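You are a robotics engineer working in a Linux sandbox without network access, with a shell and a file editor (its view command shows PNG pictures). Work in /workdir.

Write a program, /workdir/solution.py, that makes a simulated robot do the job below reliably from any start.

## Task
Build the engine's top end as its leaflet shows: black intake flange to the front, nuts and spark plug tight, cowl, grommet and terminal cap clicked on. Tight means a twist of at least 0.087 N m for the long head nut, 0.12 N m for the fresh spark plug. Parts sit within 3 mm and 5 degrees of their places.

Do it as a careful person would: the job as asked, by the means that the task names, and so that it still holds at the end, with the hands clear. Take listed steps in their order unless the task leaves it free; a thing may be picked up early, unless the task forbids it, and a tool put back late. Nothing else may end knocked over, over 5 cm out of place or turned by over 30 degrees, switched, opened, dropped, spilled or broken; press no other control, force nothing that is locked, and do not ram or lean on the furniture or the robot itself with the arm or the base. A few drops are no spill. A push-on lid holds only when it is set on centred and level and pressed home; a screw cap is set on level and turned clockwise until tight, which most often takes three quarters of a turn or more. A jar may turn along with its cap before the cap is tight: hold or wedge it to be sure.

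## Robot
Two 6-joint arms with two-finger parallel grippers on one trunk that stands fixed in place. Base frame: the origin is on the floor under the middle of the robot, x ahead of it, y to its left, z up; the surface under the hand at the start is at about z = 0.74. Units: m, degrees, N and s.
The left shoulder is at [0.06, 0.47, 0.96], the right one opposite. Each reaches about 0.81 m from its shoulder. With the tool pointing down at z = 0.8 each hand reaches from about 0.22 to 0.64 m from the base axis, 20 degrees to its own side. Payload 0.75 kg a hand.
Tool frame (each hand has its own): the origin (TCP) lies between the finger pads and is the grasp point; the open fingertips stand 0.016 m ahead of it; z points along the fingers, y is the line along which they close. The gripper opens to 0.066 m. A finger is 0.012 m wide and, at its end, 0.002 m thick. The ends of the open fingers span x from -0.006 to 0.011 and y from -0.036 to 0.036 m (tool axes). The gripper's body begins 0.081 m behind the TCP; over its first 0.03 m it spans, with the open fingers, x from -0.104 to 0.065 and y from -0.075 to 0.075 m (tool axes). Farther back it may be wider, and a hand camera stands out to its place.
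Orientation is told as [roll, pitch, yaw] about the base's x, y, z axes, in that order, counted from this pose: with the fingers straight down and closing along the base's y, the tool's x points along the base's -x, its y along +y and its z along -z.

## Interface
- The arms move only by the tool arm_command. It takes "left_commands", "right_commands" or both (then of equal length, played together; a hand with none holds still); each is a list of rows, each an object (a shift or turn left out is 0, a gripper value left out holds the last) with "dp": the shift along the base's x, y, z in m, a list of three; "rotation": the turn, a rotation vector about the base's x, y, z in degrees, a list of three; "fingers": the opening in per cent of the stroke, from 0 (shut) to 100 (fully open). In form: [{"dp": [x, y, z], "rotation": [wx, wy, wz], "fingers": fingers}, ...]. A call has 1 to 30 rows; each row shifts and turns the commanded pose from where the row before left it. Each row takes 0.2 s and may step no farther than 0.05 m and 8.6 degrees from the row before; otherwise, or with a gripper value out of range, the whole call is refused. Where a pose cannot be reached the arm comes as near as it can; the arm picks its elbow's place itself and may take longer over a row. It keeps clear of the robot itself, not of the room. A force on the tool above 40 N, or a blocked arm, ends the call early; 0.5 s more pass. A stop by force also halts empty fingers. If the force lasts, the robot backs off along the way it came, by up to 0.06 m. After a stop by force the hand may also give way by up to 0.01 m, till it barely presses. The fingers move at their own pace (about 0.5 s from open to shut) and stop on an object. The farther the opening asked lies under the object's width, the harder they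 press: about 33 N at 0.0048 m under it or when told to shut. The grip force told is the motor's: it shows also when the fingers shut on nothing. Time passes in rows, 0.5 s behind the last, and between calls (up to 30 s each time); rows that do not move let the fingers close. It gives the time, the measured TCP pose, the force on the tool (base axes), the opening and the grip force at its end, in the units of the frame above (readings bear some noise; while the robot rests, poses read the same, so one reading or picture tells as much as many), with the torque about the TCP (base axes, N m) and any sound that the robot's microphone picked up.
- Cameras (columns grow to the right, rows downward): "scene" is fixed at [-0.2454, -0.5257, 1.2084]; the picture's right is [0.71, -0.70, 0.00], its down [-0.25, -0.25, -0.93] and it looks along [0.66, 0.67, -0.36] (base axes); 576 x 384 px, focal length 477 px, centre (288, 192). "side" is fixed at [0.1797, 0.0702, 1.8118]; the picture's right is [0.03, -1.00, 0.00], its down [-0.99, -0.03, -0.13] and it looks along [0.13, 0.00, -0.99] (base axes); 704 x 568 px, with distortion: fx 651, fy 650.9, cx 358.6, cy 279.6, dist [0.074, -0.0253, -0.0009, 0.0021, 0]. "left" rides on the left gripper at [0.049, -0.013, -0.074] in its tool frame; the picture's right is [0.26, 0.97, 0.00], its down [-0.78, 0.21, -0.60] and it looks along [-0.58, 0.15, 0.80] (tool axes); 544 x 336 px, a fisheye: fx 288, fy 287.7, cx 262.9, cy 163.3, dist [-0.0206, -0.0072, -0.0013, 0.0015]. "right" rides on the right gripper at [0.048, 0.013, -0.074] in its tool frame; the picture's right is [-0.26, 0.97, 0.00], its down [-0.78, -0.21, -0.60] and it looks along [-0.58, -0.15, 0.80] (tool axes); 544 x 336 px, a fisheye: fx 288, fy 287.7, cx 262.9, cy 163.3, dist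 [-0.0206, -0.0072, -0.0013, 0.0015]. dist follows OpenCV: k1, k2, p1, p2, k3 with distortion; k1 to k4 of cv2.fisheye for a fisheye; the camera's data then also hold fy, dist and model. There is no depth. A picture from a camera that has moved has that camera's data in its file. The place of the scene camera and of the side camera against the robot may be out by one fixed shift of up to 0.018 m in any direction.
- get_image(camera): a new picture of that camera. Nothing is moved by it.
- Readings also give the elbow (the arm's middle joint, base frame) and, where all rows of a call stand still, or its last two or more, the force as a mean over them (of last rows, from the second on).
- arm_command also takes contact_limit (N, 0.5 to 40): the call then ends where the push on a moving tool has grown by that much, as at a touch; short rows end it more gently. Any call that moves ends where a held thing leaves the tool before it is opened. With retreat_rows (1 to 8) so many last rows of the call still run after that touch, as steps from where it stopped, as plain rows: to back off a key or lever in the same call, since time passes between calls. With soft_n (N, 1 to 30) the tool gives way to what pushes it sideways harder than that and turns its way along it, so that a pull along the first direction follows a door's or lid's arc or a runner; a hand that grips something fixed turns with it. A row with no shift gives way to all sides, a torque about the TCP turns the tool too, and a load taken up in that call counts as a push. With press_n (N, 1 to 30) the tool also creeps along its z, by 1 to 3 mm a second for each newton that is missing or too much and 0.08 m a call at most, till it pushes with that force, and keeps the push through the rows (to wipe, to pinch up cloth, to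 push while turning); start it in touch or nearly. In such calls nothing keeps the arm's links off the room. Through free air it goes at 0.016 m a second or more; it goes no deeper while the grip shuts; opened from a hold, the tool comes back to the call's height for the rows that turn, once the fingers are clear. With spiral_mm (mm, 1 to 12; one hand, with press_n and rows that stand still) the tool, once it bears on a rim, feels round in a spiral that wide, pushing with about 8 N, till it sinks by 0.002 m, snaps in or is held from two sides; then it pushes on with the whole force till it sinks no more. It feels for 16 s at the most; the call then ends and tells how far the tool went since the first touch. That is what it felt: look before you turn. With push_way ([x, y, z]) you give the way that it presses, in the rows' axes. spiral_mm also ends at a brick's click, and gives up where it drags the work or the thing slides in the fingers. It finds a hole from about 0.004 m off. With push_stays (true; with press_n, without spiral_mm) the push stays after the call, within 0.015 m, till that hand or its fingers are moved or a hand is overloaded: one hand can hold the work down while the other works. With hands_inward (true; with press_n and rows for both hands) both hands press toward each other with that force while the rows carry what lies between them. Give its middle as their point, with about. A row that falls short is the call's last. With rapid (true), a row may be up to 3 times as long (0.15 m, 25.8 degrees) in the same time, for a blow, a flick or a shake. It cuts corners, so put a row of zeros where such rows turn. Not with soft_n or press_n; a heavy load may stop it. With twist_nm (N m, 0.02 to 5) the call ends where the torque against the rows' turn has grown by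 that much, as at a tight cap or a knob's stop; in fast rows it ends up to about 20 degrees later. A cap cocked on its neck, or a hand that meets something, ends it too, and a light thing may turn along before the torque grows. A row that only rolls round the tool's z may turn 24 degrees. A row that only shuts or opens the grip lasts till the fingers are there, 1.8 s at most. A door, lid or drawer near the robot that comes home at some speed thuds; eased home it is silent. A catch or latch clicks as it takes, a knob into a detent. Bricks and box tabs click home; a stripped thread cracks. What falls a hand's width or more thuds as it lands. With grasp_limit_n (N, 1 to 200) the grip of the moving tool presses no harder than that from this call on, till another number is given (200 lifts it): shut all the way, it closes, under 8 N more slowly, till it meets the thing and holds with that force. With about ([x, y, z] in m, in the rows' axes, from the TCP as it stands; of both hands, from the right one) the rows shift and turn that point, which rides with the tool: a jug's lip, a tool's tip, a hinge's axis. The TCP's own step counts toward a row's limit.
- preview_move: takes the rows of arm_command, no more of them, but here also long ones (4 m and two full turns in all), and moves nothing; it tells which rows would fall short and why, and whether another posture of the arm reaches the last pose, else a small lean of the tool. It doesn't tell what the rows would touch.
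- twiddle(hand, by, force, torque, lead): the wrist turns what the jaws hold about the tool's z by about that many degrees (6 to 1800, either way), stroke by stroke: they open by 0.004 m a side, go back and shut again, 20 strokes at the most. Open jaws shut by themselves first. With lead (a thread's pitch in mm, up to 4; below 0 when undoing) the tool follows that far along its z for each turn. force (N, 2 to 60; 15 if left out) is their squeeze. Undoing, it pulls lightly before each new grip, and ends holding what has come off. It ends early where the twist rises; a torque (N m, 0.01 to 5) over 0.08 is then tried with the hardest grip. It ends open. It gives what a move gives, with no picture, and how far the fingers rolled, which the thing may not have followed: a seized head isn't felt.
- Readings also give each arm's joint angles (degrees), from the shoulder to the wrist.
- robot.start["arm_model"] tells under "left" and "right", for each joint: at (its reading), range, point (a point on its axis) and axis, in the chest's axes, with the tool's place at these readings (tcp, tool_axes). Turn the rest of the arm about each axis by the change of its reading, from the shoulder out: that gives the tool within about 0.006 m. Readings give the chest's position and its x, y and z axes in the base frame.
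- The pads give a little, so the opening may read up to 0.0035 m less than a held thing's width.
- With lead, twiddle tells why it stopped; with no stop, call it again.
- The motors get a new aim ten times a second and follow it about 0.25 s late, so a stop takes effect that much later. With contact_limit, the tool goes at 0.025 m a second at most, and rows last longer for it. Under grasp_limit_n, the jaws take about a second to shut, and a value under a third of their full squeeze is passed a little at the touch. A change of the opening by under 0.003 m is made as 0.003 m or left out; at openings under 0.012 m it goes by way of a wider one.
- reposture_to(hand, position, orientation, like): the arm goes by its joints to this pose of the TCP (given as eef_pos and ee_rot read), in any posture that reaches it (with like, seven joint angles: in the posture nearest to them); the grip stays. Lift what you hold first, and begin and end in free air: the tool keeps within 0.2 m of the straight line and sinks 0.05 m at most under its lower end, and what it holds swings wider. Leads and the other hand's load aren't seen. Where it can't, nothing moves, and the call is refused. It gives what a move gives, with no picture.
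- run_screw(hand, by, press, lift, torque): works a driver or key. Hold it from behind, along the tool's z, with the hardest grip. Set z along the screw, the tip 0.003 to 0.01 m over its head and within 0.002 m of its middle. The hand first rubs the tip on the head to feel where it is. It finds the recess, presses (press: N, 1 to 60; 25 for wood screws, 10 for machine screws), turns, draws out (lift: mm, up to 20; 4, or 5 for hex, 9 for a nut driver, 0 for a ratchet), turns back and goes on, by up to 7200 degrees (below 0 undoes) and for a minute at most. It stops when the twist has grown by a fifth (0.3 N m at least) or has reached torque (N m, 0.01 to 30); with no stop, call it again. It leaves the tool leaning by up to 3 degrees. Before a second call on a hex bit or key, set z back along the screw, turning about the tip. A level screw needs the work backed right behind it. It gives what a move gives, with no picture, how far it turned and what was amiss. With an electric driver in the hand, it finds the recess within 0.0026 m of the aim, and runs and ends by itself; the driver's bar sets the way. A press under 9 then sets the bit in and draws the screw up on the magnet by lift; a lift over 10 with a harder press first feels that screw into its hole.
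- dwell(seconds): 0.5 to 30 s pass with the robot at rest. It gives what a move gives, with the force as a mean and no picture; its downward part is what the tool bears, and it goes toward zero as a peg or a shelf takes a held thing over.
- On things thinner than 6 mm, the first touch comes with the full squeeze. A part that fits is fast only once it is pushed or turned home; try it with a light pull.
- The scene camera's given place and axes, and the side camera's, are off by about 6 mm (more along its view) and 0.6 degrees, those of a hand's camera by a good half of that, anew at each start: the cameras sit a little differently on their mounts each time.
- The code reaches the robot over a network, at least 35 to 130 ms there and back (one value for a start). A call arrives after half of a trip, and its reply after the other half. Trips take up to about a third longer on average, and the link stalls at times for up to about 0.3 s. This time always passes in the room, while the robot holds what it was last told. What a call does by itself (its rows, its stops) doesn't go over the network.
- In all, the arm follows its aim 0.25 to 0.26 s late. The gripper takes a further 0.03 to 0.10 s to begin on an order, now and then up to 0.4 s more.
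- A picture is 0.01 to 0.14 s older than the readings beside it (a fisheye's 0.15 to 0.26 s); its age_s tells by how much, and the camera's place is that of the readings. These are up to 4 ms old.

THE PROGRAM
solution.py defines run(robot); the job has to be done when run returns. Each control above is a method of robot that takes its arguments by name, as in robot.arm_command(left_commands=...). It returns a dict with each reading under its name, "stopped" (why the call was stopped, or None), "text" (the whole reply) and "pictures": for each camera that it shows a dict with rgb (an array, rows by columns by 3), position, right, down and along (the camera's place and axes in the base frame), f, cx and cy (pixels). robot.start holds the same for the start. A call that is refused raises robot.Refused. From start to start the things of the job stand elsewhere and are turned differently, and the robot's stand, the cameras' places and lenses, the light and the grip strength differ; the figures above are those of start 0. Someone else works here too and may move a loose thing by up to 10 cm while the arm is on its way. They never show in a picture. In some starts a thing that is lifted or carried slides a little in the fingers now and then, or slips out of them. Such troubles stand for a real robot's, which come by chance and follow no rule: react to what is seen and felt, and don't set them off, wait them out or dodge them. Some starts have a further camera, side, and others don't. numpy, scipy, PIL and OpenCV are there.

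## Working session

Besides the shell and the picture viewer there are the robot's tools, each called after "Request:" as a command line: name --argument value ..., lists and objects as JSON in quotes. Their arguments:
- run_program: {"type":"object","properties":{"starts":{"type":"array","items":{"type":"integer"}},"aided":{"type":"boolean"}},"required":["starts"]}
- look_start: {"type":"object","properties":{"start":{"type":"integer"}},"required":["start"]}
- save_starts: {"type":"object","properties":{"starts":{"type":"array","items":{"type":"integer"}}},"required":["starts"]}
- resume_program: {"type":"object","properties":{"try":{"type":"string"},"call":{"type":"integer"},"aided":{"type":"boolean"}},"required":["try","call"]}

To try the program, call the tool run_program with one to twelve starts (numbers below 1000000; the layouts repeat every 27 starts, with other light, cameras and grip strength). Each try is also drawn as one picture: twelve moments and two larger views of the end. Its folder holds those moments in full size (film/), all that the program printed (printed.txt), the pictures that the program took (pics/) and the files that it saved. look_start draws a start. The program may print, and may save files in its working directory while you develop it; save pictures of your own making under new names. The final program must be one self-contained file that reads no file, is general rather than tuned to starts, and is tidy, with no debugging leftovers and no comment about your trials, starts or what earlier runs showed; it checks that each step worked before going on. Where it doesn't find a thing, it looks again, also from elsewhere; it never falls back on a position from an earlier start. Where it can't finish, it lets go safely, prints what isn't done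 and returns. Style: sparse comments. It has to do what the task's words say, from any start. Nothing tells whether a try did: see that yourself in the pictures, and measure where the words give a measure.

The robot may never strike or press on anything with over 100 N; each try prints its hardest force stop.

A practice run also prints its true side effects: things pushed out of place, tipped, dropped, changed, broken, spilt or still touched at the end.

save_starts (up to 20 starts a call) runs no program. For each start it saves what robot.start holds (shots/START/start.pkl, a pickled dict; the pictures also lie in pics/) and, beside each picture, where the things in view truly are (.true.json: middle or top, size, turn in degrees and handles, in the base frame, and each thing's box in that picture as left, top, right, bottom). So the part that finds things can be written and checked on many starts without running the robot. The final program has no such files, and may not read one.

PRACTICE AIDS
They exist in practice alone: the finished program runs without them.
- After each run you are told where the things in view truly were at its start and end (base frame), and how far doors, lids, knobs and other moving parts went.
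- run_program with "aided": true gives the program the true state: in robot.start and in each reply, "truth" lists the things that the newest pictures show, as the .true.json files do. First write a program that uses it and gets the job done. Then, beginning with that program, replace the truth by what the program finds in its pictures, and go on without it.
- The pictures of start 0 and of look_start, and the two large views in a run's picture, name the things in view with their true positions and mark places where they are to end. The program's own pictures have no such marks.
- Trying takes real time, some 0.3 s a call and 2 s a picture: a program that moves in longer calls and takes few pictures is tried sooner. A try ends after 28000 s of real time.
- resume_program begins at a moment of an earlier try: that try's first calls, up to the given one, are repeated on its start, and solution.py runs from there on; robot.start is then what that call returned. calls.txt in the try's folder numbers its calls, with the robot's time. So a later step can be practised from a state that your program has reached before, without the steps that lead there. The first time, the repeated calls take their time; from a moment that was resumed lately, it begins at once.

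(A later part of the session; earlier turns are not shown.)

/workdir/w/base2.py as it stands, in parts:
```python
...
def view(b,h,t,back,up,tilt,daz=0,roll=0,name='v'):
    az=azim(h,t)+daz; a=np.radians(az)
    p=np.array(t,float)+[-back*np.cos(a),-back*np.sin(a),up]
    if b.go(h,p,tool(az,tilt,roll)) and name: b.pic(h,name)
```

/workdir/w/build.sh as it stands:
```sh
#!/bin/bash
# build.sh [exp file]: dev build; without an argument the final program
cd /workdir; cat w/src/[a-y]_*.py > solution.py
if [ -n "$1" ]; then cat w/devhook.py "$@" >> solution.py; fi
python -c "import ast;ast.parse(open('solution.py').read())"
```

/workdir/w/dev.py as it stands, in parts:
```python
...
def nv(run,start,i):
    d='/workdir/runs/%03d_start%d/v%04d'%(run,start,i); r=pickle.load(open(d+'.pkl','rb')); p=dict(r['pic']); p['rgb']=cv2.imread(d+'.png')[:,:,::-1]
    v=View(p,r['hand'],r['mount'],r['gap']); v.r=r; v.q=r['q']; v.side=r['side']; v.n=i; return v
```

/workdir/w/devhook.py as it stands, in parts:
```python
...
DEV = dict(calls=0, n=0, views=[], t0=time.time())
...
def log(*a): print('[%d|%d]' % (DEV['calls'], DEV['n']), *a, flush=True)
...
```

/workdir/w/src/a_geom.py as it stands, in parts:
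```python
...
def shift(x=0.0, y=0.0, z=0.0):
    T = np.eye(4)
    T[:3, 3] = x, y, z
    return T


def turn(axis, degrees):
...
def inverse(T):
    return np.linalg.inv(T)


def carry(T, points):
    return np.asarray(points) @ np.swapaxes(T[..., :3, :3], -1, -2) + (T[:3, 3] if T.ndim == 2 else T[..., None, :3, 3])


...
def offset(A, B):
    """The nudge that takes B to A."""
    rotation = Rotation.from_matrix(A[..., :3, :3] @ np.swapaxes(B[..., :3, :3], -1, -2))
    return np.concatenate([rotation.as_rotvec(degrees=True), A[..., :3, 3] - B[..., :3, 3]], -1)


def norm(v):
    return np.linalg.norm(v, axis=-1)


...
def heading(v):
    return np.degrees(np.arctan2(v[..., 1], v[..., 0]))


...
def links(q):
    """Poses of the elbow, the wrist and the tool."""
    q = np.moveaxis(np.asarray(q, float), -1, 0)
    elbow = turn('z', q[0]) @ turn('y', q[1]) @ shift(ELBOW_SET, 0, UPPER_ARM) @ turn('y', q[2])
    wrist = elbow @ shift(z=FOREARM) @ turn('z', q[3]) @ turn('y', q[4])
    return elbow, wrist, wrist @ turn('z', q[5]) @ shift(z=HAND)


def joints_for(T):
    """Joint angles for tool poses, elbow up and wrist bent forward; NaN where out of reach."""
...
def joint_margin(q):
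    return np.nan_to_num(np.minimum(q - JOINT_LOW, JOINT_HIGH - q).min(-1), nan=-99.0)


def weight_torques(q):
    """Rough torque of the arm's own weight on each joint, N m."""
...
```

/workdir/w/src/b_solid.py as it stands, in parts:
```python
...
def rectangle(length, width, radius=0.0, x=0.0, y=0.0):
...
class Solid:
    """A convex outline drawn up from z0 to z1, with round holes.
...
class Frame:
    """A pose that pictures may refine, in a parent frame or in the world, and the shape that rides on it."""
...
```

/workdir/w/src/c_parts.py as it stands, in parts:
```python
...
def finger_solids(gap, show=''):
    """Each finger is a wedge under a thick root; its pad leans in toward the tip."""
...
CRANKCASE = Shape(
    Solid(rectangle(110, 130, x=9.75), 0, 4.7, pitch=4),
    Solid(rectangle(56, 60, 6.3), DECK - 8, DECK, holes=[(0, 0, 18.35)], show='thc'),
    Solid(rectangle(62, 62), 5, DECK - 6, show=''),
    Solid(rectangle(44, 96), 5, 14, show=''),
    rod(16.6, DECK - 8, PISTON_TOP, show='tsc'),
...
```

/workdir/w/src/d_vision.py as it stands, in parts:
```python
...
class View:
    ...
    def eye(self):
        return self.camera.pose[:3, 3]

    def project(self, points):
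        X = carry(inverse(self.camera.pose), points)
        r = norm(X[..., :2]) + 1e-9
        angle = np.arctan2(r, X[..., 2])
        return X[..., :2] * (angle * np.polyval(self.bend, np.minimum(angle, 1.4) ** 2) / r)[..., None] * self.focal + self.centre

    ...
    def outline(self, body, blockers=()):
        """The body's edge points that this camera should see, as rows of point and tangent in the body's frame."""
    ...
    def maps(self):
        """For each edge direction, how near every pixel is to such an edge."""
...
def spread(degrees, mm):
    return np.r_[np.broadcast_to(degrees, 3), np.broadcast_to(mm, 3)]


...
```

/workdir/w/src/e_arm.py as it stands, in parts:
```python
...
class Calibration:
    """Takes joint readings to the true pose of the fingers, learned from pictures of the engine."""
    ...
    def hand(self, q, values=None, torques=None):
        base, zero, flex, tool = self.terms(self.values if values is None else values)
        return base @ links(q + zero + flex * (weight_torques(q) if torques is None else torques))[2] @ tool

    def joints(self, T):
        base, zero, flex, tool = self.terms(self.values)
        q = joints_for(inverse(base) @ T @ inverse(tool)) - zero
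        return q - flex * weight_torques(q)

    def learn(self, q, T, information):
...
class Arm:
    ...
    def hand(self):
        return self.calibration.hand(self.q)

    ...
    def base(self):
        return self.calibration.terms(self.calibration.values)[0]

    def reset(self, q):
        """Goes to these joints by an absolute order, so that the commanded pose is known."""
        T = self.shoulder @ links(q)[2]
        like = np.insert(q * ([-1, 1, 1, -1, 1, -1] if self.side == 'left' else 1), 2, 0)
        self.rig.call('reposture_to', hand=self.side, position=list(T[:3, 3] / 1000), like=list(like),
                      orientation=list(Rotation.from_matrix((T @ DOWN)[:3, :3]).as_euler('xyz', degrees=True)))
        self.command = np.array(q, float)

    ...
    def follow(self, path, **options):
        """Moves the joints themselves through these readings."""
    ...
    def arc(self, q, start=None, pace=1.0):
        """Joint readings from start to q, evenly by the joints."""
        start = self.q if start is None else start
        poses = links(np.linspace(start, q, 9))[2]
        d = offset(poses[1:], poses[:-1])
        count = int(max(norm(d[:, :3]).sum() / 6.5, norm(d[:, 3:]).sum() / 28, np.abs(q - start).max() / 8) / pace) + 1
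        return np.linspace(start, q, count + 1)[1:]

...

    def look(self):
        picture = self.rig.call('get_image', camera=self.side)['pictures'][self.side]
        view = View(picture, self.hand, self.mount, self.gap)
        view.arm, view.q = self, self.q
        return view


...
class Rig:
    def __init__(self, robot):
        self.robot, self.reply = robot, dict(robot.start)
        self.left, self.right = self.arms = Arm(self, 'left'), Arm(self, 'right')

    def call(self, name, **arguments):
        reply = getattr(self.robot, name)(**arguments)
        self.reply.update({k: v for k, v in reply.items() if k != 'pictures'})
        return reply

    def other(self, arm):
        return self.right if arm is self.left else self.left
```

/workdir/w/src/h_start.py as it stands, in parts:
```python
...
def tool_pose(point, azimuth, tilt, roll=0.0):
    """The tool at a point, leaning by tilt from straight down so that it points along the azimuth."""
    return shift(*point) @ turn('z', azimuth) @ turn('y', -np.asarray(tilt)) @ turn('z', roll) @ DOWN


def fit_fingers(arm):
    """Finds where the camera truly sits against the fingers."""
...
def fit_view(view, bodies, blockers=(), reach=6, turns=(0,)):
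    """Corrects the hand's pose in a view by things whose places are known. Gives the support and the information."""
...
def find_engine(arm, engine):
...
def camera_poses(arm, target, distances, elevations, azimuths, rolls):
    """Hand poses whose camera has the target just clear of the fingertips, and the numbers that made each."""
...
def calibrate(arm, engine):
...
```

```bash
cd /workdir; cat > w/h2.py <<'EOF'
exec(open('/workdir/w/dev.py').read())
for f in ('runs/011_start17/left.pkl','runs/011_start0/left.pkl'):
    L=pickle.load(open(f,'rb')); print(f); q0=L[0][1]
    for tag,q,c,e,x,qt in L:
        R=turn('z',q[0])[:3,:3]
        print('%6s'%tag,q-q0,'lag',c-q,'| x',np.r_[x[:3]@R,x[3:]@R] if x.any() else '')
EOF
python w/h2.py
```

```text
runs/011_start17/left.pkl
 dwell [0. 0. 0. 0. 0. 0.] lag [-0.11  0.05 -2.13  0.16  0.98 -0.1 ] | x [-0.08  0.05 -0.16 -2.22 -0.22 -0.55]
 dwell [0. 0. 0. 0. 0. 0.] lag [-0.11  0.05 -2.13  0.16  0.98 -0.1 ] | x [-0.08  0.04 -0.15 -2.2  -0.23 -0.57]
 dwell [0. 0. 0. 0. 0. 0.] lag [-0.11  0.05 -2.13  0.16  0.98 -0.1 ] | x 
 dwell [0. 0. 0. 0. 0. 0.] lag [-0.11  0.05 -2.13  0.16  0.98 -0.1 ] | x 
  zero [0. 0. 0. 0. 0. 0.] lag [-0.11  0.05 -2.13  0.16  0.98 -0.1 ] | x [-0.07  0.04 -0.17 -2.23 -0.23 -0.54]
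  zero [0. 0. 0. 0. 0. 0.] lag [-0.11  0.05 -2.13  0.16  0.98 -0.1 ] | x [-0.09  0.05 -0.18 -2.24 -0.21 -0.54]
  zero [0. 0. 0. 0. 0. 0.] lag [-0.11  0.05 -2.13  0.16  0.98 -0.1 ] | x 
  zero [0. 0. 0. 0. 0. 0.] lag [-0.11  0.05 -2.13  0.16  0.98 -0.1 ] | x 
settle [ 0.01  0.08 -0.32 -0.    0.23  0.01] lag [ 0.22 -0.39 -1.25 -0.26  0.53  0.22] | x 
settle [ 0.03  0.1  -0.35 -0.02  0.25  0.04] lag [ 0.28 -0.38 -1.37 -0.31  0.7   0.28] | x [-0.13  0.06 -0.18 -2.27  0.04 -0.57]
settle [ 0.17  0.32 -0.92 -0.11  0.7   0.2 ] lag [ 0.21 -0.56 -1.1  -0.28  0.62  0.19] | x 
settle [ 0.13  0.16 -0.77 -0.07  1.41 -0.02] lag [-0.12 -2.43  0.01 -0.32 -0.09  0.05] | x [-0.05  0.06 -0.05 -1.85  0.24 -0.15]
settle [ 0.17 -0.11 -0.26 -0.27  0.57  0.35] lag [-0.16 -2.15 -0.49 -0.12 -0.21  0.  ] | x 
settle [ 0.16  0.48 -1.52 -0.21  1.34  0.23] lag [-0.15 -0.8  -0.41  0.3  -0.02 -0.15] | x [ 0.01 -0.09 -0.18 -2.21 -0.53  1.68]
settle [ 0.05  1.25 -3.16 -0.21  2.21  0.23] lag [-0.22 -0.96 -0.07  0.42 -0.33 -0.33] | x 
settle [-0.02  1.19 -2.01  0.11  1.31  0.11] lag [-0.17 -2.73 -0.41  0.25 -0.14 -0.41] | x [-0.18  0.14 -0.02 -2.5  -0.08 -1.55]
settle [-0.07  0.85 -2.55 -0.13  1.7  -0.08] lag [-0.12 -2.51 -0.48 -0.18 -0.01 -0.27] | x 
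settle [ 0.09  0.59 -2.41 -0.12  1.52  0.22] lag [ 0.13 -2.25 -0.09  0.43 -0.28 -0.1 ] | x [-0.14  0.06 -0.29 -2.31 -1.68 -2.14]
settle [-0.04  1.09 -1.56  0.35  0.87 -0.02] lag [-0.15 -0.95 -0.87  0.04  0.35 -0.3 ] | x 
settle [-0.1   0.74 -3.02 -0.22  2.18 -0.06] lag [-0.09 -2.38  0.12 -0.04 -0.59 -0.26] | x [ 0.29 -0.06 -0.13 -2.26  0.87 -1.23]
settle [ 0.27 -1.16  0.43  0.11  0.53  0.26] lag [ 0.08 -1.77 -0.78  0.04 -0.03 -0.05] | x 
settle [ 0.01 -0.86  0.11  0.28  0.55 -0.2 ] lag [-0.02 -0.44 -0.52 -0.55 -0.05  0.06] | x [-0.08  0.05 -0.12 -2.35  1.45 -0.52]
settle [ 0.06 -0.33  0.07 -0.25  0.46 -0.  ] lag [ 0.25 -0.81 -0.5  -0.18  0.03  0.17] | x 
settle [ 0.15 -0.17 -0.27 -0.03  0.74  0.06] lag [ 0.2  -2.56 -0.17  0.09 -0.27  0.18] | x [-0.03 -0.19 -0.25 -2.05 -0.66 -0.54]
settle [ 0.15 -0.7   0.23 -0.25  0.47 -0.01] lag [ 0.2  -2.16 -0.72 -0.13  0.03  0.29] | x 
settle [ 0.17 -0.28 -0.3   0.02  0.68 -0.03] lag [ 0.18 -0.92 -0.13  0.02 -0.29  0.38] | x [-0.33  0.16 -0.28 -2.15 -0.46 -0.84]
settle [ 0.15 -0.55 -0.64 -0.21  0.69  0.22] lag [-0.17 -2.25  0.67 -0.07 -0.7   0.21] | x 
settle [ 0.12 -0.49 -1.06 -0.25  0.94  0.3 ] lag [-0.19 -2.32  1.29  0.27 -1.35 -0.37] | x [-0.02  0.01  0.03 -2.34 -0.28 -0.94]
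settle [ 0.12 -0.5  -1.01 -0.25  0.82  0.3 ] lag [-0.19 -2.31  1.44  0.35 -1.42 -0.46] | x 
settle [ 0.1  -0.2   0.08  0.07  0.02 -0.28] lag [-0.17 -2.61  0.55  0.17 -0.83 -0.04] | x [-0.27  0.44 -0.37 -0.26 -0.56 -1.78]
settle [-0.07 -0.48  1.43 -0.31 -0.85  0.42] lag [ 0.01 -2.31 -0.6   0.09  0.04 -0.05] | x 
settle [-0.   -1.02  1.92  0.29 -0.9  -0.23] lag [ 0.28 -1.78 -1.62 -0.11  0.7   0.05] | x [-0.17  0.02 -0.48 -1.51 -1.44 -2.57]
settle [ 0.23 -0.53  0.73  0.1  -0.2  -0.02] lag [ 0.22 -0.71 -0.25 -0.3  -0.26  0.41] | x 
settle [ 0.21  0.12  0.24  0.11  0.04 -0.04] lag [ 0.24 -1.33  0.77 -0.41 -1.31  0.53] | x [-0.15  0.05 -0.03 -2.09 -0.03  0.69]
settle [ 0.25 -0.04  1.22 -0.28 -1.19  0.68] lag [ 0.21 -2.7  -0.01 -0.23 -0.28  0.03] | x 
settle [ 0.27 -0.42  0.56 -0.34 -0.05  0.47] lag [ 0.18 -2.48  0.04  0.3  -0.51 -0.38] | x [-0.08 -0.06 -0.05 -1.53 -0.06 -1.22]
settle [ 0.23 -0.24 -0.   -0.08  0.14  0.15] lag [-0.19 -2.66  1.14  0.12 -1.41 -0.15] | x 
settle [ 0.11 -0.32  0.83 -0.24 -0.71  0.3 ] lag [-0.08 -2.59  0.51 -0.21 -0.76  0.24] | x [-0.09  0.15  0.09 -2.08  0.26 -0.66]
runs/011_start0/left.pkl
 dwell [0. 0. 0. 0. 0. 0.] lag [-0.11 -0.38 -0.91  0.22  0.02 -0.23] | x [-0.14  0.1  -0.26 -0.76 -0.43 -0.14]
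 dwell [ 0.01  0.01 -0.02 -0.01  0.01  0.01] lag [-0.12 -0.39 -0.89  0.22  0.01 -0.24] | x [-0.13  0.09 -0.25 -0.82 -0.51 -0.16]
 dwell [ 0.01  0.01 -0.02 -0.01  0.01  0.01] lag [-0.12 -0.39 -0.89  0.22  0.01 -0.24] | x 
 dwell [ 0.01  0.01 -0.02 -0.01  0.01  0.01] lag [-0.12 -0.39 -0.89  0.22  0.01 -0.24] | x 
  zero [ 0.01  0.01 -0.02 -0.01  0.01  0.01] lag [-0.12 -0.39 -0.89  0.22  0.01 -0.24] | x [-0.12  0.07 -0.25 -0.85 -0.52 -0.14]
  zero [ 0.01  0.01 -0.02 -0.01  0.01  0.01] lag [-0.12 -0.39 -0.89  0.22  0.01 -0.24] | x [-0.14  0.08 -0.23 -0.86 -0.51 -0.13]
  zero [ 0.01  0.01 -0.02 -0.01  0.01  0.01] lag [-0.12 -0.39 -0.89  0.22  0.01 -0.24] | x 
  zero [ 0.01  0.01 -0.02 -0.01  0.01  0.01] lag [-0.12 -0.39 -0.89  0.22  0.01 -0.24] | x 
settle [ 0.02  0.01 -0.08  0.01  0.68  0.03] lag [ 0.22 -2.22  0.17  0.2  -0.27  0.13] | x 
settle [ 0.17 -0.29  0.27 -0.22  0.02  0.23] lag [ 0.15 -2.11 -0.1  -0.03 -0.01 -0.07] | x [-0.11  0.16 -0.25 -1.08 -0.44 -0.66]
settle [ 0.16 -0.21  0.32 -0.08  0.09  0.1 ] lag [-0.14 -0.36 -1.04  0.2   0.19 -0.14] | x 
settle [ 0.16 -0.2   0.33 -0.08  0.08  0.1 ] lag [-0.14 -0.37 -1.12  0.21  0.32 -0.16] | x [-0.12 -0.01 -0.17 -0.92 -0.4  -0.22]
settle [ 0.13 -0.14  0.04 -0.03  0.3   0.02] lag [-0.1  -0.43 -0.99  0.2   0.32 -0.12] | x 
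settle [ 0.14 -0.25  0.24  0.15  0.63 -0.06] lag [-0.12 -2.12 -0.12  0.02  0.02 -0.04] | x [-0.2  -0.13 -0.28 -0.18 -0.24 -0.31]
settle [-0.07 -0.02 -0.18  0.07  0.28 -0.3 ] lag [-0.08 -0.33 -1.17 -0.13  0.08  0.01] | x 
settle [-0.03  0.2  -0.55 -0.13  0.72 -0.15] lag [ 0.2  -0.55 -0.85  0.07  0.03  0.13] | x [-0.14  0.01 -0.26 -0.9  -0.29 -0.11]
settle [-0.02 -0.07 -0.02  0.54  0.34 -0.21] lag [ 0.19 -2.06 -0.35 -0.27  0.14  0.18] | x 
settle [ 0.08 -0.07 -0.08 -0.08  0.38  0.27] lag [ 0.09 -0.27 -1.22  0.02  0.32 -0.29] | x [-0.2  -0.   -0.23 -1.17 -0.37 -0.44]
settle [-0.01  0.2  -0.33  0.14  0.55  0.  ] lag [-0.11 -0.48 -1.07 -0.05  0.3  -0.23] | x 
settle [-0.07  0.12 -0.46  0.05  0.74 -0.15] lag [-0.05 -2.23 -0.93 -0.05  0.11 -0.13] | x [-0.2   0.08 -0.28 -1.07 -0.27 -1.19]
settle [ 0.07 -0.67  0.29  0.11  0.67 -0.25] lag [ 0.27 -2.08 -0.14 -0.23 -0.13  0.29] | x 
settle [ 0.18 -0.61  0.9   0.12  0.12 -0.14] lag [ 0.2  -0.35 -0.75 -0.3   0.38  0.32] | x [-0.21 -0.22 -0.32 -0.44 -0.34  0.19]
settle [ 0.2  -0.48  0.28 -0.42  0.77  0.16] lag [ 0.17 -0.49 -1.04  0.1   0.06  0.11] | x 
settle [ 0.17 -0.77  0.64 -0.14  0.42  0.04] lag [-0.12 -1.95 -0.48  0.07  0.25 -0.09] | x [-0.13  0.1  -0.22 -0.28 -0.29 -0.81]
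settle [ 0.03 -0.77  0.72 -0.04  0.27  0.2 ] lag [ 0.01 -0.19 -1.46  0.01  0.47  0.04] | x 
settle [ 0.07 -0.37 -0.07  0.09  0.95 -0.09] lag [ 0.3  -0.46 -0.83 -0.13 -0.09  0.06] | x [-0.19 -0.06 -0.33 -1.11 -0.21 -0.25]
settle [ 0.13 -0.36  0.65  0.18 -0.18 -0.19] lag [ 0.23 -0.47 -0.44 -0.3   0.52  0.28] | x 
settle [-0.03 -0.42  0.61  0.29  0.13 -0.1 ] lag [-0.01 -0.41 -1.18 -0.48  0.18  0.25] | x [-0.25  0.05 -0.04 -1.15  0.14 -0.44]
settle [ 0.14 -0.43  0.45 -0.02 -0.03 -0.12] lag [ 0.22 -0.39 -1.12 -0.28  0.34  0.3 ] | x 
settle [ 0.04 -0.39  0.66  0.   -0.05  0.11] lag [-0.04 -0.32 -0.51 -0.31  0.38  0.16] | x [-0.13 -0.1  -0.13 -0.25  0.45  0.91]
settle [ 0.01 -0.29  0.23 -0.43  0.54  0.19] lag [-0.01 -0.42 -0.88  0.13 -0.04 -0.26] | x 
settle [ 0.15 -0.35  0.4  -0.15  0.32 -0.14] lag [ 0.18 -2.09 -0.32  0.17  0.15 -0.01] | x [-0.11  0.06 -0.22 -0.8  -1.41 -0.29]
settle [ 0.17 -0.34  1.18  0.32 -0.51 -0.19] lag [ 0.3  -0.16 -0.84 -0.3   0.5   0.64] | x 
settle [ 0.27 -0.02  0.9  -0.33 -0.46  0.49] lag [ 0.26 -0.36 -1.23 -0.09  0.4   0.13] | x [ 0.08  0.3   0.   -1.84  0.43 -0.49]
settle [ 0.32 -0.05  0.59  0.06 -0.13 -0.05] lag [ 0.21 -2.2  -0.99 -0.11  0.14  0.18] | x 
settle [ 0.15 -0.17  0.57  0.21 -0.06  0.04] lag [ 0.03 -2.19 -0.42 -0.55  0.16  0.47] | x [-0.21 -0.08  0.06 -0.68  0.45 -0.32]
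settle [ 0.34 -0.23  0.65 -0.49 -0.2   0.67] lag [ 0.17 -2.13 -0.39  0.02  0.22 -0.09] | x 
settle [ 0.37  0.07  0.61 -0.4  -0.16  0.61] lag [-0.16 -0.52 -0.33  0.28  0.15 -0.37] | x [-0.17 -0.07 -0.15 -0.8  -0.47  0.9 ]
```

```bash
cd /workdir; cat > w/h3.py <<'EOF'
exec(open('/workdir/w/dev.py').read())
eng=Frame(np.eye(4),CRANKCASE)
SH={'left':shift(60,470,960),'right':shift(60,-470,960)}
sets={}
for st,side,idx in ((17,'left',range(1,14)),(0,'left',range(1,14)),(0,'right',range(34,47))):
    L=[];last=None
    for i in idx:
        v=nv(11,st,i)
        if i>=idx[2]:
            s,H=fit_view(v,[eng],reach=40,turns=np.arange(-6,7,3)); L.append((v.q,v.hand.local,H,np.sign(v.q-last)))
        last=v.q
    sets[st,side,11]=L,shift(-440-(150 if st else 0),-30,-740)@SH[side]
D=pickle.load(open('/workdir/w/cal2.pkl','rb'))
for (st,h),L in D.items():
    Q=[joints_for(inverse(SH[h])@l[0]) for l in L]
    sets[st,h,8]=[(Q[i],L[i][1],L[i][3],np.sign(Q[i]-Q[i-1])) for i in range(1,len(L))],L[0][2]@SH[h]
pickle.dump(sets,open('w/sets.pkl','wb'))
EOF
python w/h3.py
cat > w/h4.py <<'EOF'
exec(open('/workdir/w/dev.py').read())
sets=pickle.load(open('w/sets.pkl','rb'))
for key,(L,sh) in sets.items():
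    Q,S,H,W=map(np.array,zip(*L)); tq=weight_torques(Q); c=Calibration(sh)
    wt=np.array([np.linalg.inv(np.linalg.cholesky(np.linalg.inv(h)+np.diag(spread(.1,.4)**2))) for h in H])
    for name,sp in (('A',[0]*8),('B0',[.2,0,0,0,0,0,0,0]),('B',[.2]*6+[0,0]),('C',[.2,0,0,.2,0,.2,.3,.3])):
        SP=np.r_[c.SPREAD,np.array(sp)+1e-4]
        def pred(v):
            dq=-W*v[24:30]; dq[:,3]+=v[30]*np.tanh(tq[:,3]/.05); dq[:,4]+=v[31]*np.tanh(tq[:,4]/.05)
            return c.hand(Q+dq,v[:24],tq)
        def f(v):
            m=np.einsum('nij,nj->ni',wt,offset(S,pred(v))); m*=(1+(m**2).sum(1,keepdims=True)/40)**-.25
            return np.r_[m.ravel(),v/SP]
        r=least_squares(f,np.zeros(32),x_scale=SP); print(key,len(L),name,'cost %.0f'%r.cost,offset(S,pred(r.x)).std(0),r.x[24:],r.x[13:17])
EOF
python w/h4.py
```

```text
(17, 'left', 11) 11 A cost 212 [0.33 0.22 0.64 2.14 2.06 0.63] [ 0. -0.  0. -0.  0.  0. -0.  0.] [-0.02  0.01 -0.25  0.31]
(17, 'left', 11) 11 B0 cost 194 [0.3  0.21 0.68 1.97 1.43 0.67] [ 0.15  0.   -0.    0.    0.    0.   -0.    0.  ] [-0.09  0.01  0.26  0.19]
(17, 'left', 11) 11 B cost 144 [0.19 0.18 0.42 1.74 1.29 0.79] [ 0.24  0.01  0.02  0.19  0.19  0.53 -0.    0.  ] [-0.07 -0.    0.43 -0.32]
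(17, 'left', 11) 11 C cost 152 [0.21 0.2  0.43 1.91 1.27 0.67] [ 0.23  0.   -0.    0.19  0.    0.52 -0.13  0.02] [-0.06  0.05  0.82  0.47]
(0, 'left', 11) 11 A cost 59 [0.14 0.17 0.26 0.64 0.63 0.34] [ 0. -0.  0.  0.  0.  0.  0. -0.] [-0.05  0.05 -0.13  0.38]
(0, 'left', 11) 11 B0 cost 56 [0.13 0.16 0.28 0.59 0.48 0.34] [ 0.05 -0.   -0.    0.    0.    0.    0.   -0.  ] [-0.07  0.07  0.1   0.33]
(0, 'left', 11) 11 B cost 32 [0.1  0.14 0.14 0.56 0.41 0.34] [0.11 0.02 0.03 0.12 0.06 0.29 0.   0.  ] [-0.04  0.06  0.45  0.31]
(0, 'left', 11) 11 C cost 33 [0.1  0.15 0.14 0.56 0.41 0.33] [ 0.1   0.   -0.    0.12  0.    0.29  0.05 -0.  ] [-0.04  0.07  0.23  0.45]
(0, 'right', 11) 11 A cost 32 [0.09 0.12 0.18 0.38 0.4  0.42] [-0. -0.  0.  0.  0.  0. -0.  0.] [-0.03  0.02 -0.11  0.5 ]
(0, 'right', 11) 11 B0 cost 32 [0.09 0.13 0.18 0.38 0.4  0.42] [-0.01 -0.    0.    0.    0.    0.   -0.    0.  ] [-0.03  0.01 -0.16  0.49]
(0, 'right', 11) 11 B cost 20 [0.08 0.09 0.09 0.35 0.37 0.37] [ 0.02  0.01  0.07  0.06  0.1   0.2  -0.    0.  ] [-0.04  0.02 -0.08  0.27]
(0, 'right', 11) 11 C cost 21 [0.09 0.09 0.08 0.35 0.38 0.42] [ 0.02 -0.    0.    0.07  0.    0.2  -0.07  0.01] [-0.03  0.01  0.23  0.51]
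(0, 'left', 8) 42 A cost 63 [0.08 0.1  0.08 0.41 0.4  0.27] [ 0.  0. -0. -0.  0.  0.  0.  0.] [0.02 0.01 0.28 0.05]
(0, 'left', 8) 42 B0 cost 63 [0.08 0.1  0.08 0.41 0.4  0.27] [ 0.01  0.   -0.   -0.    0.    0.    0.    0.  ] [0.02 0.01 0.29 0.06]
(0, 'left', 8) 42 B cost 62 [0.08 0.1  0.08 0.41 0.39 0.28] [ 0.01  0.   -0.01 -0.01  0.    0.01  0.    0.  ] [0.03 0.01 0.31 0.06]
(0, 'left', 8) 42 C cost 62 [0.08 0.1  0.08 0.41 0.4  0.27] [ 0.01  0.   -0.   -0.01  0.    0.01  0.02  0.03] [0.02 0.   0.21 0.05]
(0, 'right', 8) 43 A cost 86 [0.13 0.09 0.07 0.39 0.38 0.56] [ 0. -0.  0. -0. -0. -0. -0.  0.] [ 0.02  0.05 -0.09 -0.07]
(0, 'right', 8) 43 B0 cost 85 [0.13 0.09 0.07 0.38 0.38 0.56] [ 0.01 -0.    0.    0.   -0.   -0.   -0.    0.  ] [ 0.01  0.05 -0.08 -0.07]
(0, 'right', 8) 43 B cost 83 [0.12 0.09 0.07 0.38 0.38 0.54] [ 0.01 -0.02 -0.    0.01 -0.   -0.01 -0.    0.  ] [ 0.    0.06 -0.09 -0.06]
(0, 'right', 8) 43 C cost 85 [0.13 0.09 0.07 0.37 0.38 0.55] [ 0.01 -0.    0.    0.01 -0.   -0.   -0.04  0.03] [ 0.01  0.06  0.07 -0.06]
(5, 'left', 8) 43 A cost 65 [0.09 0.08 0.09 0.33 0.29 0.39] [-0. -0.  0.  0. -0. -0.  0.  0.] [ 0.03  0.   -0.14  0.13]
(5, 'left', 8) 43 B0 cost 65 [0.09 0.08 0.09 0.31 0.29 0.39] [-0.01 -0.    0.    0.   -0.   -0.    0.    0.  ] [ 0.03 -0.   -0.15  0.11]
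(5, 'left', 8) 43 B cost 64 [0.08 0.08 0.09 0.32 0.29 0.39] [-0.01  0.    0.01  0.01  0.   -0.01  0.    0.  ] [ 0.02 -0.01 -0.18  0.13]
(5, 'left', 8) 43 C cost 63 [0.08 0.08 0.1  0.29 0.29 0.39] [-0.01 -0.    0.    0.01 -0.   -0.01  0.07  0.07] [ 0.03 -0.02 -0.47  0.1 ]
(5, 'right', 8) 43 A cost 107 [0.08 0.12 0.08 0.3  0.45 0.92] [-0. -0.  0. -0.  0. -0. -0. -0.] [ 0.02  0.29 -0.17 -0.21]
(5, 'right', 8) 43 B0 cost 107 [0.08 0.12 0.09 0.3  0.44 0.92] [-0.01 -0.    0.   -0.    0.   -0.   -0.   -0.  ] [ 0.02  0.28 -0.17 -0.21]
(5, 'right', 8) 43 B cost 101 [0.08 0.11 0.08 0.3  0.44 0.89] [-0.01 -0.02  0.   -0.01  0.01 -0.04 -0.   -0.  ] [ 0.01  0.27 -0.12 -0.25]
(5, 'right', 8) 43 C cost 105 [0.08 0.12 0.08 0.29 0.45 0.92] [-0.01 -0.    0.   -0.01  0.   -0.04 -0.01 -0.02] [ 0.02  0.28 -0.03 -0.19]
(26, 'left', 8) 41 A cost 67 [0.11 0.15 0.07 0.36 0.29 0.57] [ 0. -0.  0.  0. -0. -0.  0. -0.] [0.04 0.11 0.2  0.03]
(26, 'left', 8) 41 B0 cost 66 [0.11 0.15 0.07 0.36 0.28 0.58] [ 0.01 -0.    0.    0.   -0.    0.    0.   -0.  ] [0.03 0.11 0.22 0.02]
(26, 'left', 8) 41 B cost 66 [0.1  0.14 0.07 0.36 0.28 0.58] [ 0.01 -0.    0.    0.01 -0.    0.01  0.   -0.  ] [0.03 0.11 0.17 0.03]
(26, 'left', 8) 41 C cost 66 [0.11 0.15 0.07 0.35 0.28 0.57] [ 0.01 -0.    0.    0.01 -0.    0.01  0.02 -0.03] [0.03 0.11 0.04 0.02]
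(26, 'right', 8) 43 A cost 70 [0.11 0.08 0.07 0.33 0.42 0.53] [ 0. -0.  0.  0.  0.  0.  0.  0.] [ 0.04  0.03 -0.06  0.13]
(26, 'right', 8) 43 B0 cost 69 [0.11 0.08 0.07 0.32 0.41 0.53] [ 0.01 -0.    0.    0.    0.    0.    0.    0.  ] [ 0.04  0.04 -0.04  0.14]
(26, 'right', 8) 43 B cost 68 [0.1  0.08 0.07 0.32 0.41 0.53] [ 0.01 -0.01 -0.    0.01  0.01  0.01  0.    0.  ] [ 0.03  0.05 -0.09  0.08]
(26, 'right', 8) 43 C cost 68 [0.11 0.08 0.07 0.32 0.41 0.53] [ 0.01 -0.    0.    0.01  0.    0.01  0.04  0.01] [ 0.04  0.03 -0.28  0.13]
```

```bash
cd /workdir; python - <<'EOF'
import re
p='w/src/e_arm.py'; s=open(p).read()
s=s.replace("""    def look(self):
        picture = self.rig.call""","""    def look(self):
        self.rig.rest()
        picture = self.rig.call""")
s=s.replace("""        self.robot, self.reply = robot, dict(robot.start)
""","""        self.robot, self.reply, self.still = robot, dict(robot.start), False
""")
s=s.replace("""        return reply

    def other""","""        self.still = name in ('dwell', 'get_image')
        return reply

    def rest(self):
        \"\"\"Pictures come late, so the arms have to stand for a moment first.\"\"\"
        if not self.still:
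            self.call('dwell', seconds=0.5)

    def other""")
open(p,'w').write(s)
EOF
cat > w/src/f_room.py <<'EOF'


# ---------------------------------------------------------------- keeping clear

def skin(solids, pitch):
    """Points spread over the faces of four-sided solids."""
    points = []
    for solid in solids:
        low, high = solid.corners[:4], solid.corners[4:]
        for t in np.linspace(0, 1, int(norm(high - low).max() / pitch) + 2):
            ring = low + t * (high - low)
            for a, b in zip(ring, np.roll(ring, -1, 0)):
                points.append(np.linspace(a, b, int(norm(b - a) / pitch) + 1, endpoint=False))
    return np.concatenate(points)


PALM = skin([Solid(rectangle(76, 150), -135, -79), Solid(rectangle(36, 66, x=50), -115, -66),
             Solid(rectangle(70, 56, x=-70), -150, -88), Solid(rectangle(70, 70), -230, -135)], 18)
BALLS = np.array([(0, 0, -5, 38), (0, 35, -55, 38), (0, -35, -55, 38), (0, 45, -105, 45), (0, -45, -105, 45),
                  (-72, 0, -115, 45), (45, 0, -92, 38), (0, 0, -165, 48)], float)


def forearm(arm, Q):
    elbow, wrist, _ = (arm.base @ T for T in links(Q))
    t = np.linspace(0, 1, 9)[:, None]
    return elbow[..., None, :3, 3] * t + wrist[..., None, :3, 3] * (1 - t)


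def balls(arm, Q):
    return np.concatenate([carry(arm.calibration.hand(Q), BALLS[:, :3]), forearm(arm, Q)], -2), np.r_[BALLS[:, 3], [45] * 9]


def apart(arm, Q, other, q=None):
    """Room between this arm, at each of the readings Q, and the other."""
    (here, r), (there, s) = balls(arm, Q), balls(other, other.q if q is None else q)
    return (norm(here[..., None, :] - there) - r[:, None] - s).min((-1, -2))


def widened(image, radius):
    return cv2.dilate(image, cv2.getStructuringElement(cv2.MORPH_ELLIPSE, (2 * radius + 1,) * 2))


class Relief:
    """The height of everything on the table on a 1 mm grid, and how deep the robot would reach into it."""
    CORNER, SIZE = np.array([-400, -480]), (840, 1120)

    def __init__(self, bodies, floor=None):
        self.heights = np.full(self.SIZE, -3, np.float32) if floor is None else floor.copy()
        for body in bodies:
            for solid in body.shape.solids:
                corners = carry(body.pose, solid.corners)
                hull = cv2.convexHull(np.round(corners[:, 1::-1] - self.CORNER[::-1]).astype(np.int32))
                y, x, w, h = cv2.boundingRect(hull)
                patch = self.heights[max(x, 0):x + h, max(y, 0):y + w]
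                mask = cv2.fillConvexPoly(np.zeros(patch.shape, np.uint8), hull - [max(y, 0), max(x, 0)], 1) if patch.size else patch
                patch[mask > 0] = np.maximum(patch[mask > 0], corners[:, 2].max())
        self.maps = {0: self.heights}

    def depth(self, points, margin):
        if margin not in self.maps:
            self.maps[margin] = widened(self.heights, margin)
        i = np.clip(np.nan_to_num(points[..., :2] - self.CORNER + 0.5), 0, np.array(self.SIZE) - 1).astype(np.int32)
        return np.maximum(self.maps[margin][i[..., 0], i[..., 1]] - points[..., 2], 0).max(-1)

    def arm_depth(self, arm, Q, margin=0):
        palm = carry(arm.calibration.hand(Q), PALM) - [0, 0, 4 + margin]
        return np.maximum(self.depth(palm, 10 + margin), self.depth(forearm(arm, Q) - [0, 0, 40 + margin], 36))

    def free(self, arm, Q, margin):
        """Whether the arm, its fingers and its load stay that far from everything."""
        points = skin(finger_solids(arm.gap), 8)
        if arm.held:
            points = np.r_[points, carry(arm.held.local, arm.held.shape.corners)]
        fingers = carry(arm.calibration.hand(Q), points) - [0, 0, margin]
        return (self.depth(fingers, 4 + margin) == 0) & (self.arm_depth(arm, Q, margin) == 0)


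class Clutter:
    """What stands on the table, carved out by the pictures: wherever bare table shows, the way there is empty."""
    LEVELS = np.array([2, 9, 17, 27, 40, 55, 70])

    def __init__(self):
        x, y = np.meshgrid(np.arange(-260, 330, 2), np.arange(-380, 500, 2), indexing='ij')
        self.ground = np.stack([x, y], -1)
        self.solid = np.ones((len(self.LEVELS) - 1,) + x.shape, bool)

    def carve(self, view):
        bare = bare_table(view)
        near = norm(self.ground - view.eye[:2]) < 380
        for solid, z in zip(self.solid, self.LEVELS):
            where = np.nonzero(solid & near)
            uv = view.project(np.c_[self.ground[where], np.full(len(where[0]), z)])
            i = np.clip(np.round(uv).astype(int), 0, view.size - 1)
            solid[where] = ~bare[i[:, 1], i[:, 0]]
EOF
cat > w/x3.py <<'EOF'
_fv=fit_view
def fit_view(view,*a,**k):
    s=view.hand.local.copy(); r=_fv(view,*a,**k)
    if DEV.get('v',1): log('fit %.2f'%r[0],offset(view.hand.local,s))
    return r
def park(arm):
    s=1 if arm.side=='left' else -1
    return joints_for(inverse(arm.shoulder)@tool_pose((330,s*330,1040),-s*25,3))
def run(robot):
    print('read ok',os.path.exists('/workdir/w/dev.py'),os.getcwd())
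    rig=Rig(robot); engine=Frame(np.eye(4),CRANKCASE); out={}
    for arm in rig.arms: arm.reset(park(arm))
    floor=np.full(Relief.SIZE,0,np.float32); x=np.arange(Relief.SIZE[0])+Relief.CORNER[0]
    floor+=np.clip(2.3*(x-130),65,270)[:,None]
    R=Relief([engine],floor)
    for arm in rig.arms:
        m=arm.mount; log(arm.side,fit_fingers(arm),offset(arm.mount,m))
        log(find_engine(arm,engine)); log(calibrate(arm,engine),arm.calibration.values)
        s=1 if arm.side=='left' else -1; n0=DEV['n']
        ys=(70,200,330) if s>0 else (-30,-150,-270)
        for i,xx in enumerate((-140,0,140)):
            for j,yy in enumerate(ys[::(-1)**i]):
                outward=heading(np.array([xx,yy,0])-arm.base[:3,3]); az=outward+30*(-1)**(i+j)
                poses,grid=camera_poses(arm,(xx,yy,0),[290,320,360],np.arange(40,91,5),az+np.arange(-30,31,10),[0])
                Q=arm.calibration.joints(poses); cost=norm((grid-[290,80,az,0])/[3,1,1.5,1]); cost[joint_margin(Q)<4]=np.inf
                for k in np.argsort(cost)[:60]:
                    if np.isfinite(cost[k]) and R.free(arm,arm.arc(Q[k],pace=.4),6).all() and apart(arm,arm.arc(Q[k]),rig.other(arm)).min()>20:
                        arm.follow(arm.arc(Q[k])); v=arm.look(); log(xx,yy,grid[k]-[0,0,outward,0])
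                        if len(v.outline(engine))>120:
                            sup,H=fit_view(v,[engine],reach=8)
                            if sup>.6: arm.calibration.learn(v.q,v.hand.local,H)
                        break
                else: log('no view',xx,yy)
        out[arm.side]=dict(shoulder=arm.calibration.shoulder,values=arm.calibration.values,sights=arm.calibration.sights,mount=arm.mount,survey=(n0,DEV['n']))
        log(arm.calibration.values)
        up=arm.q-[0,12,0,0,0,0]; arm.follow(np.r_[arm.arc(up),arm.arc(park(arm),up)])
    out['calls']=DEV['calls']; out['command']=[a.command for a in rig.arms]
    pickle.dump(out,open('cal.pkl','wb'))
    log('time',time.time()-DEV['t0'])
EOF
w/build.sh w/x3.py
```

```text
(no output)
```

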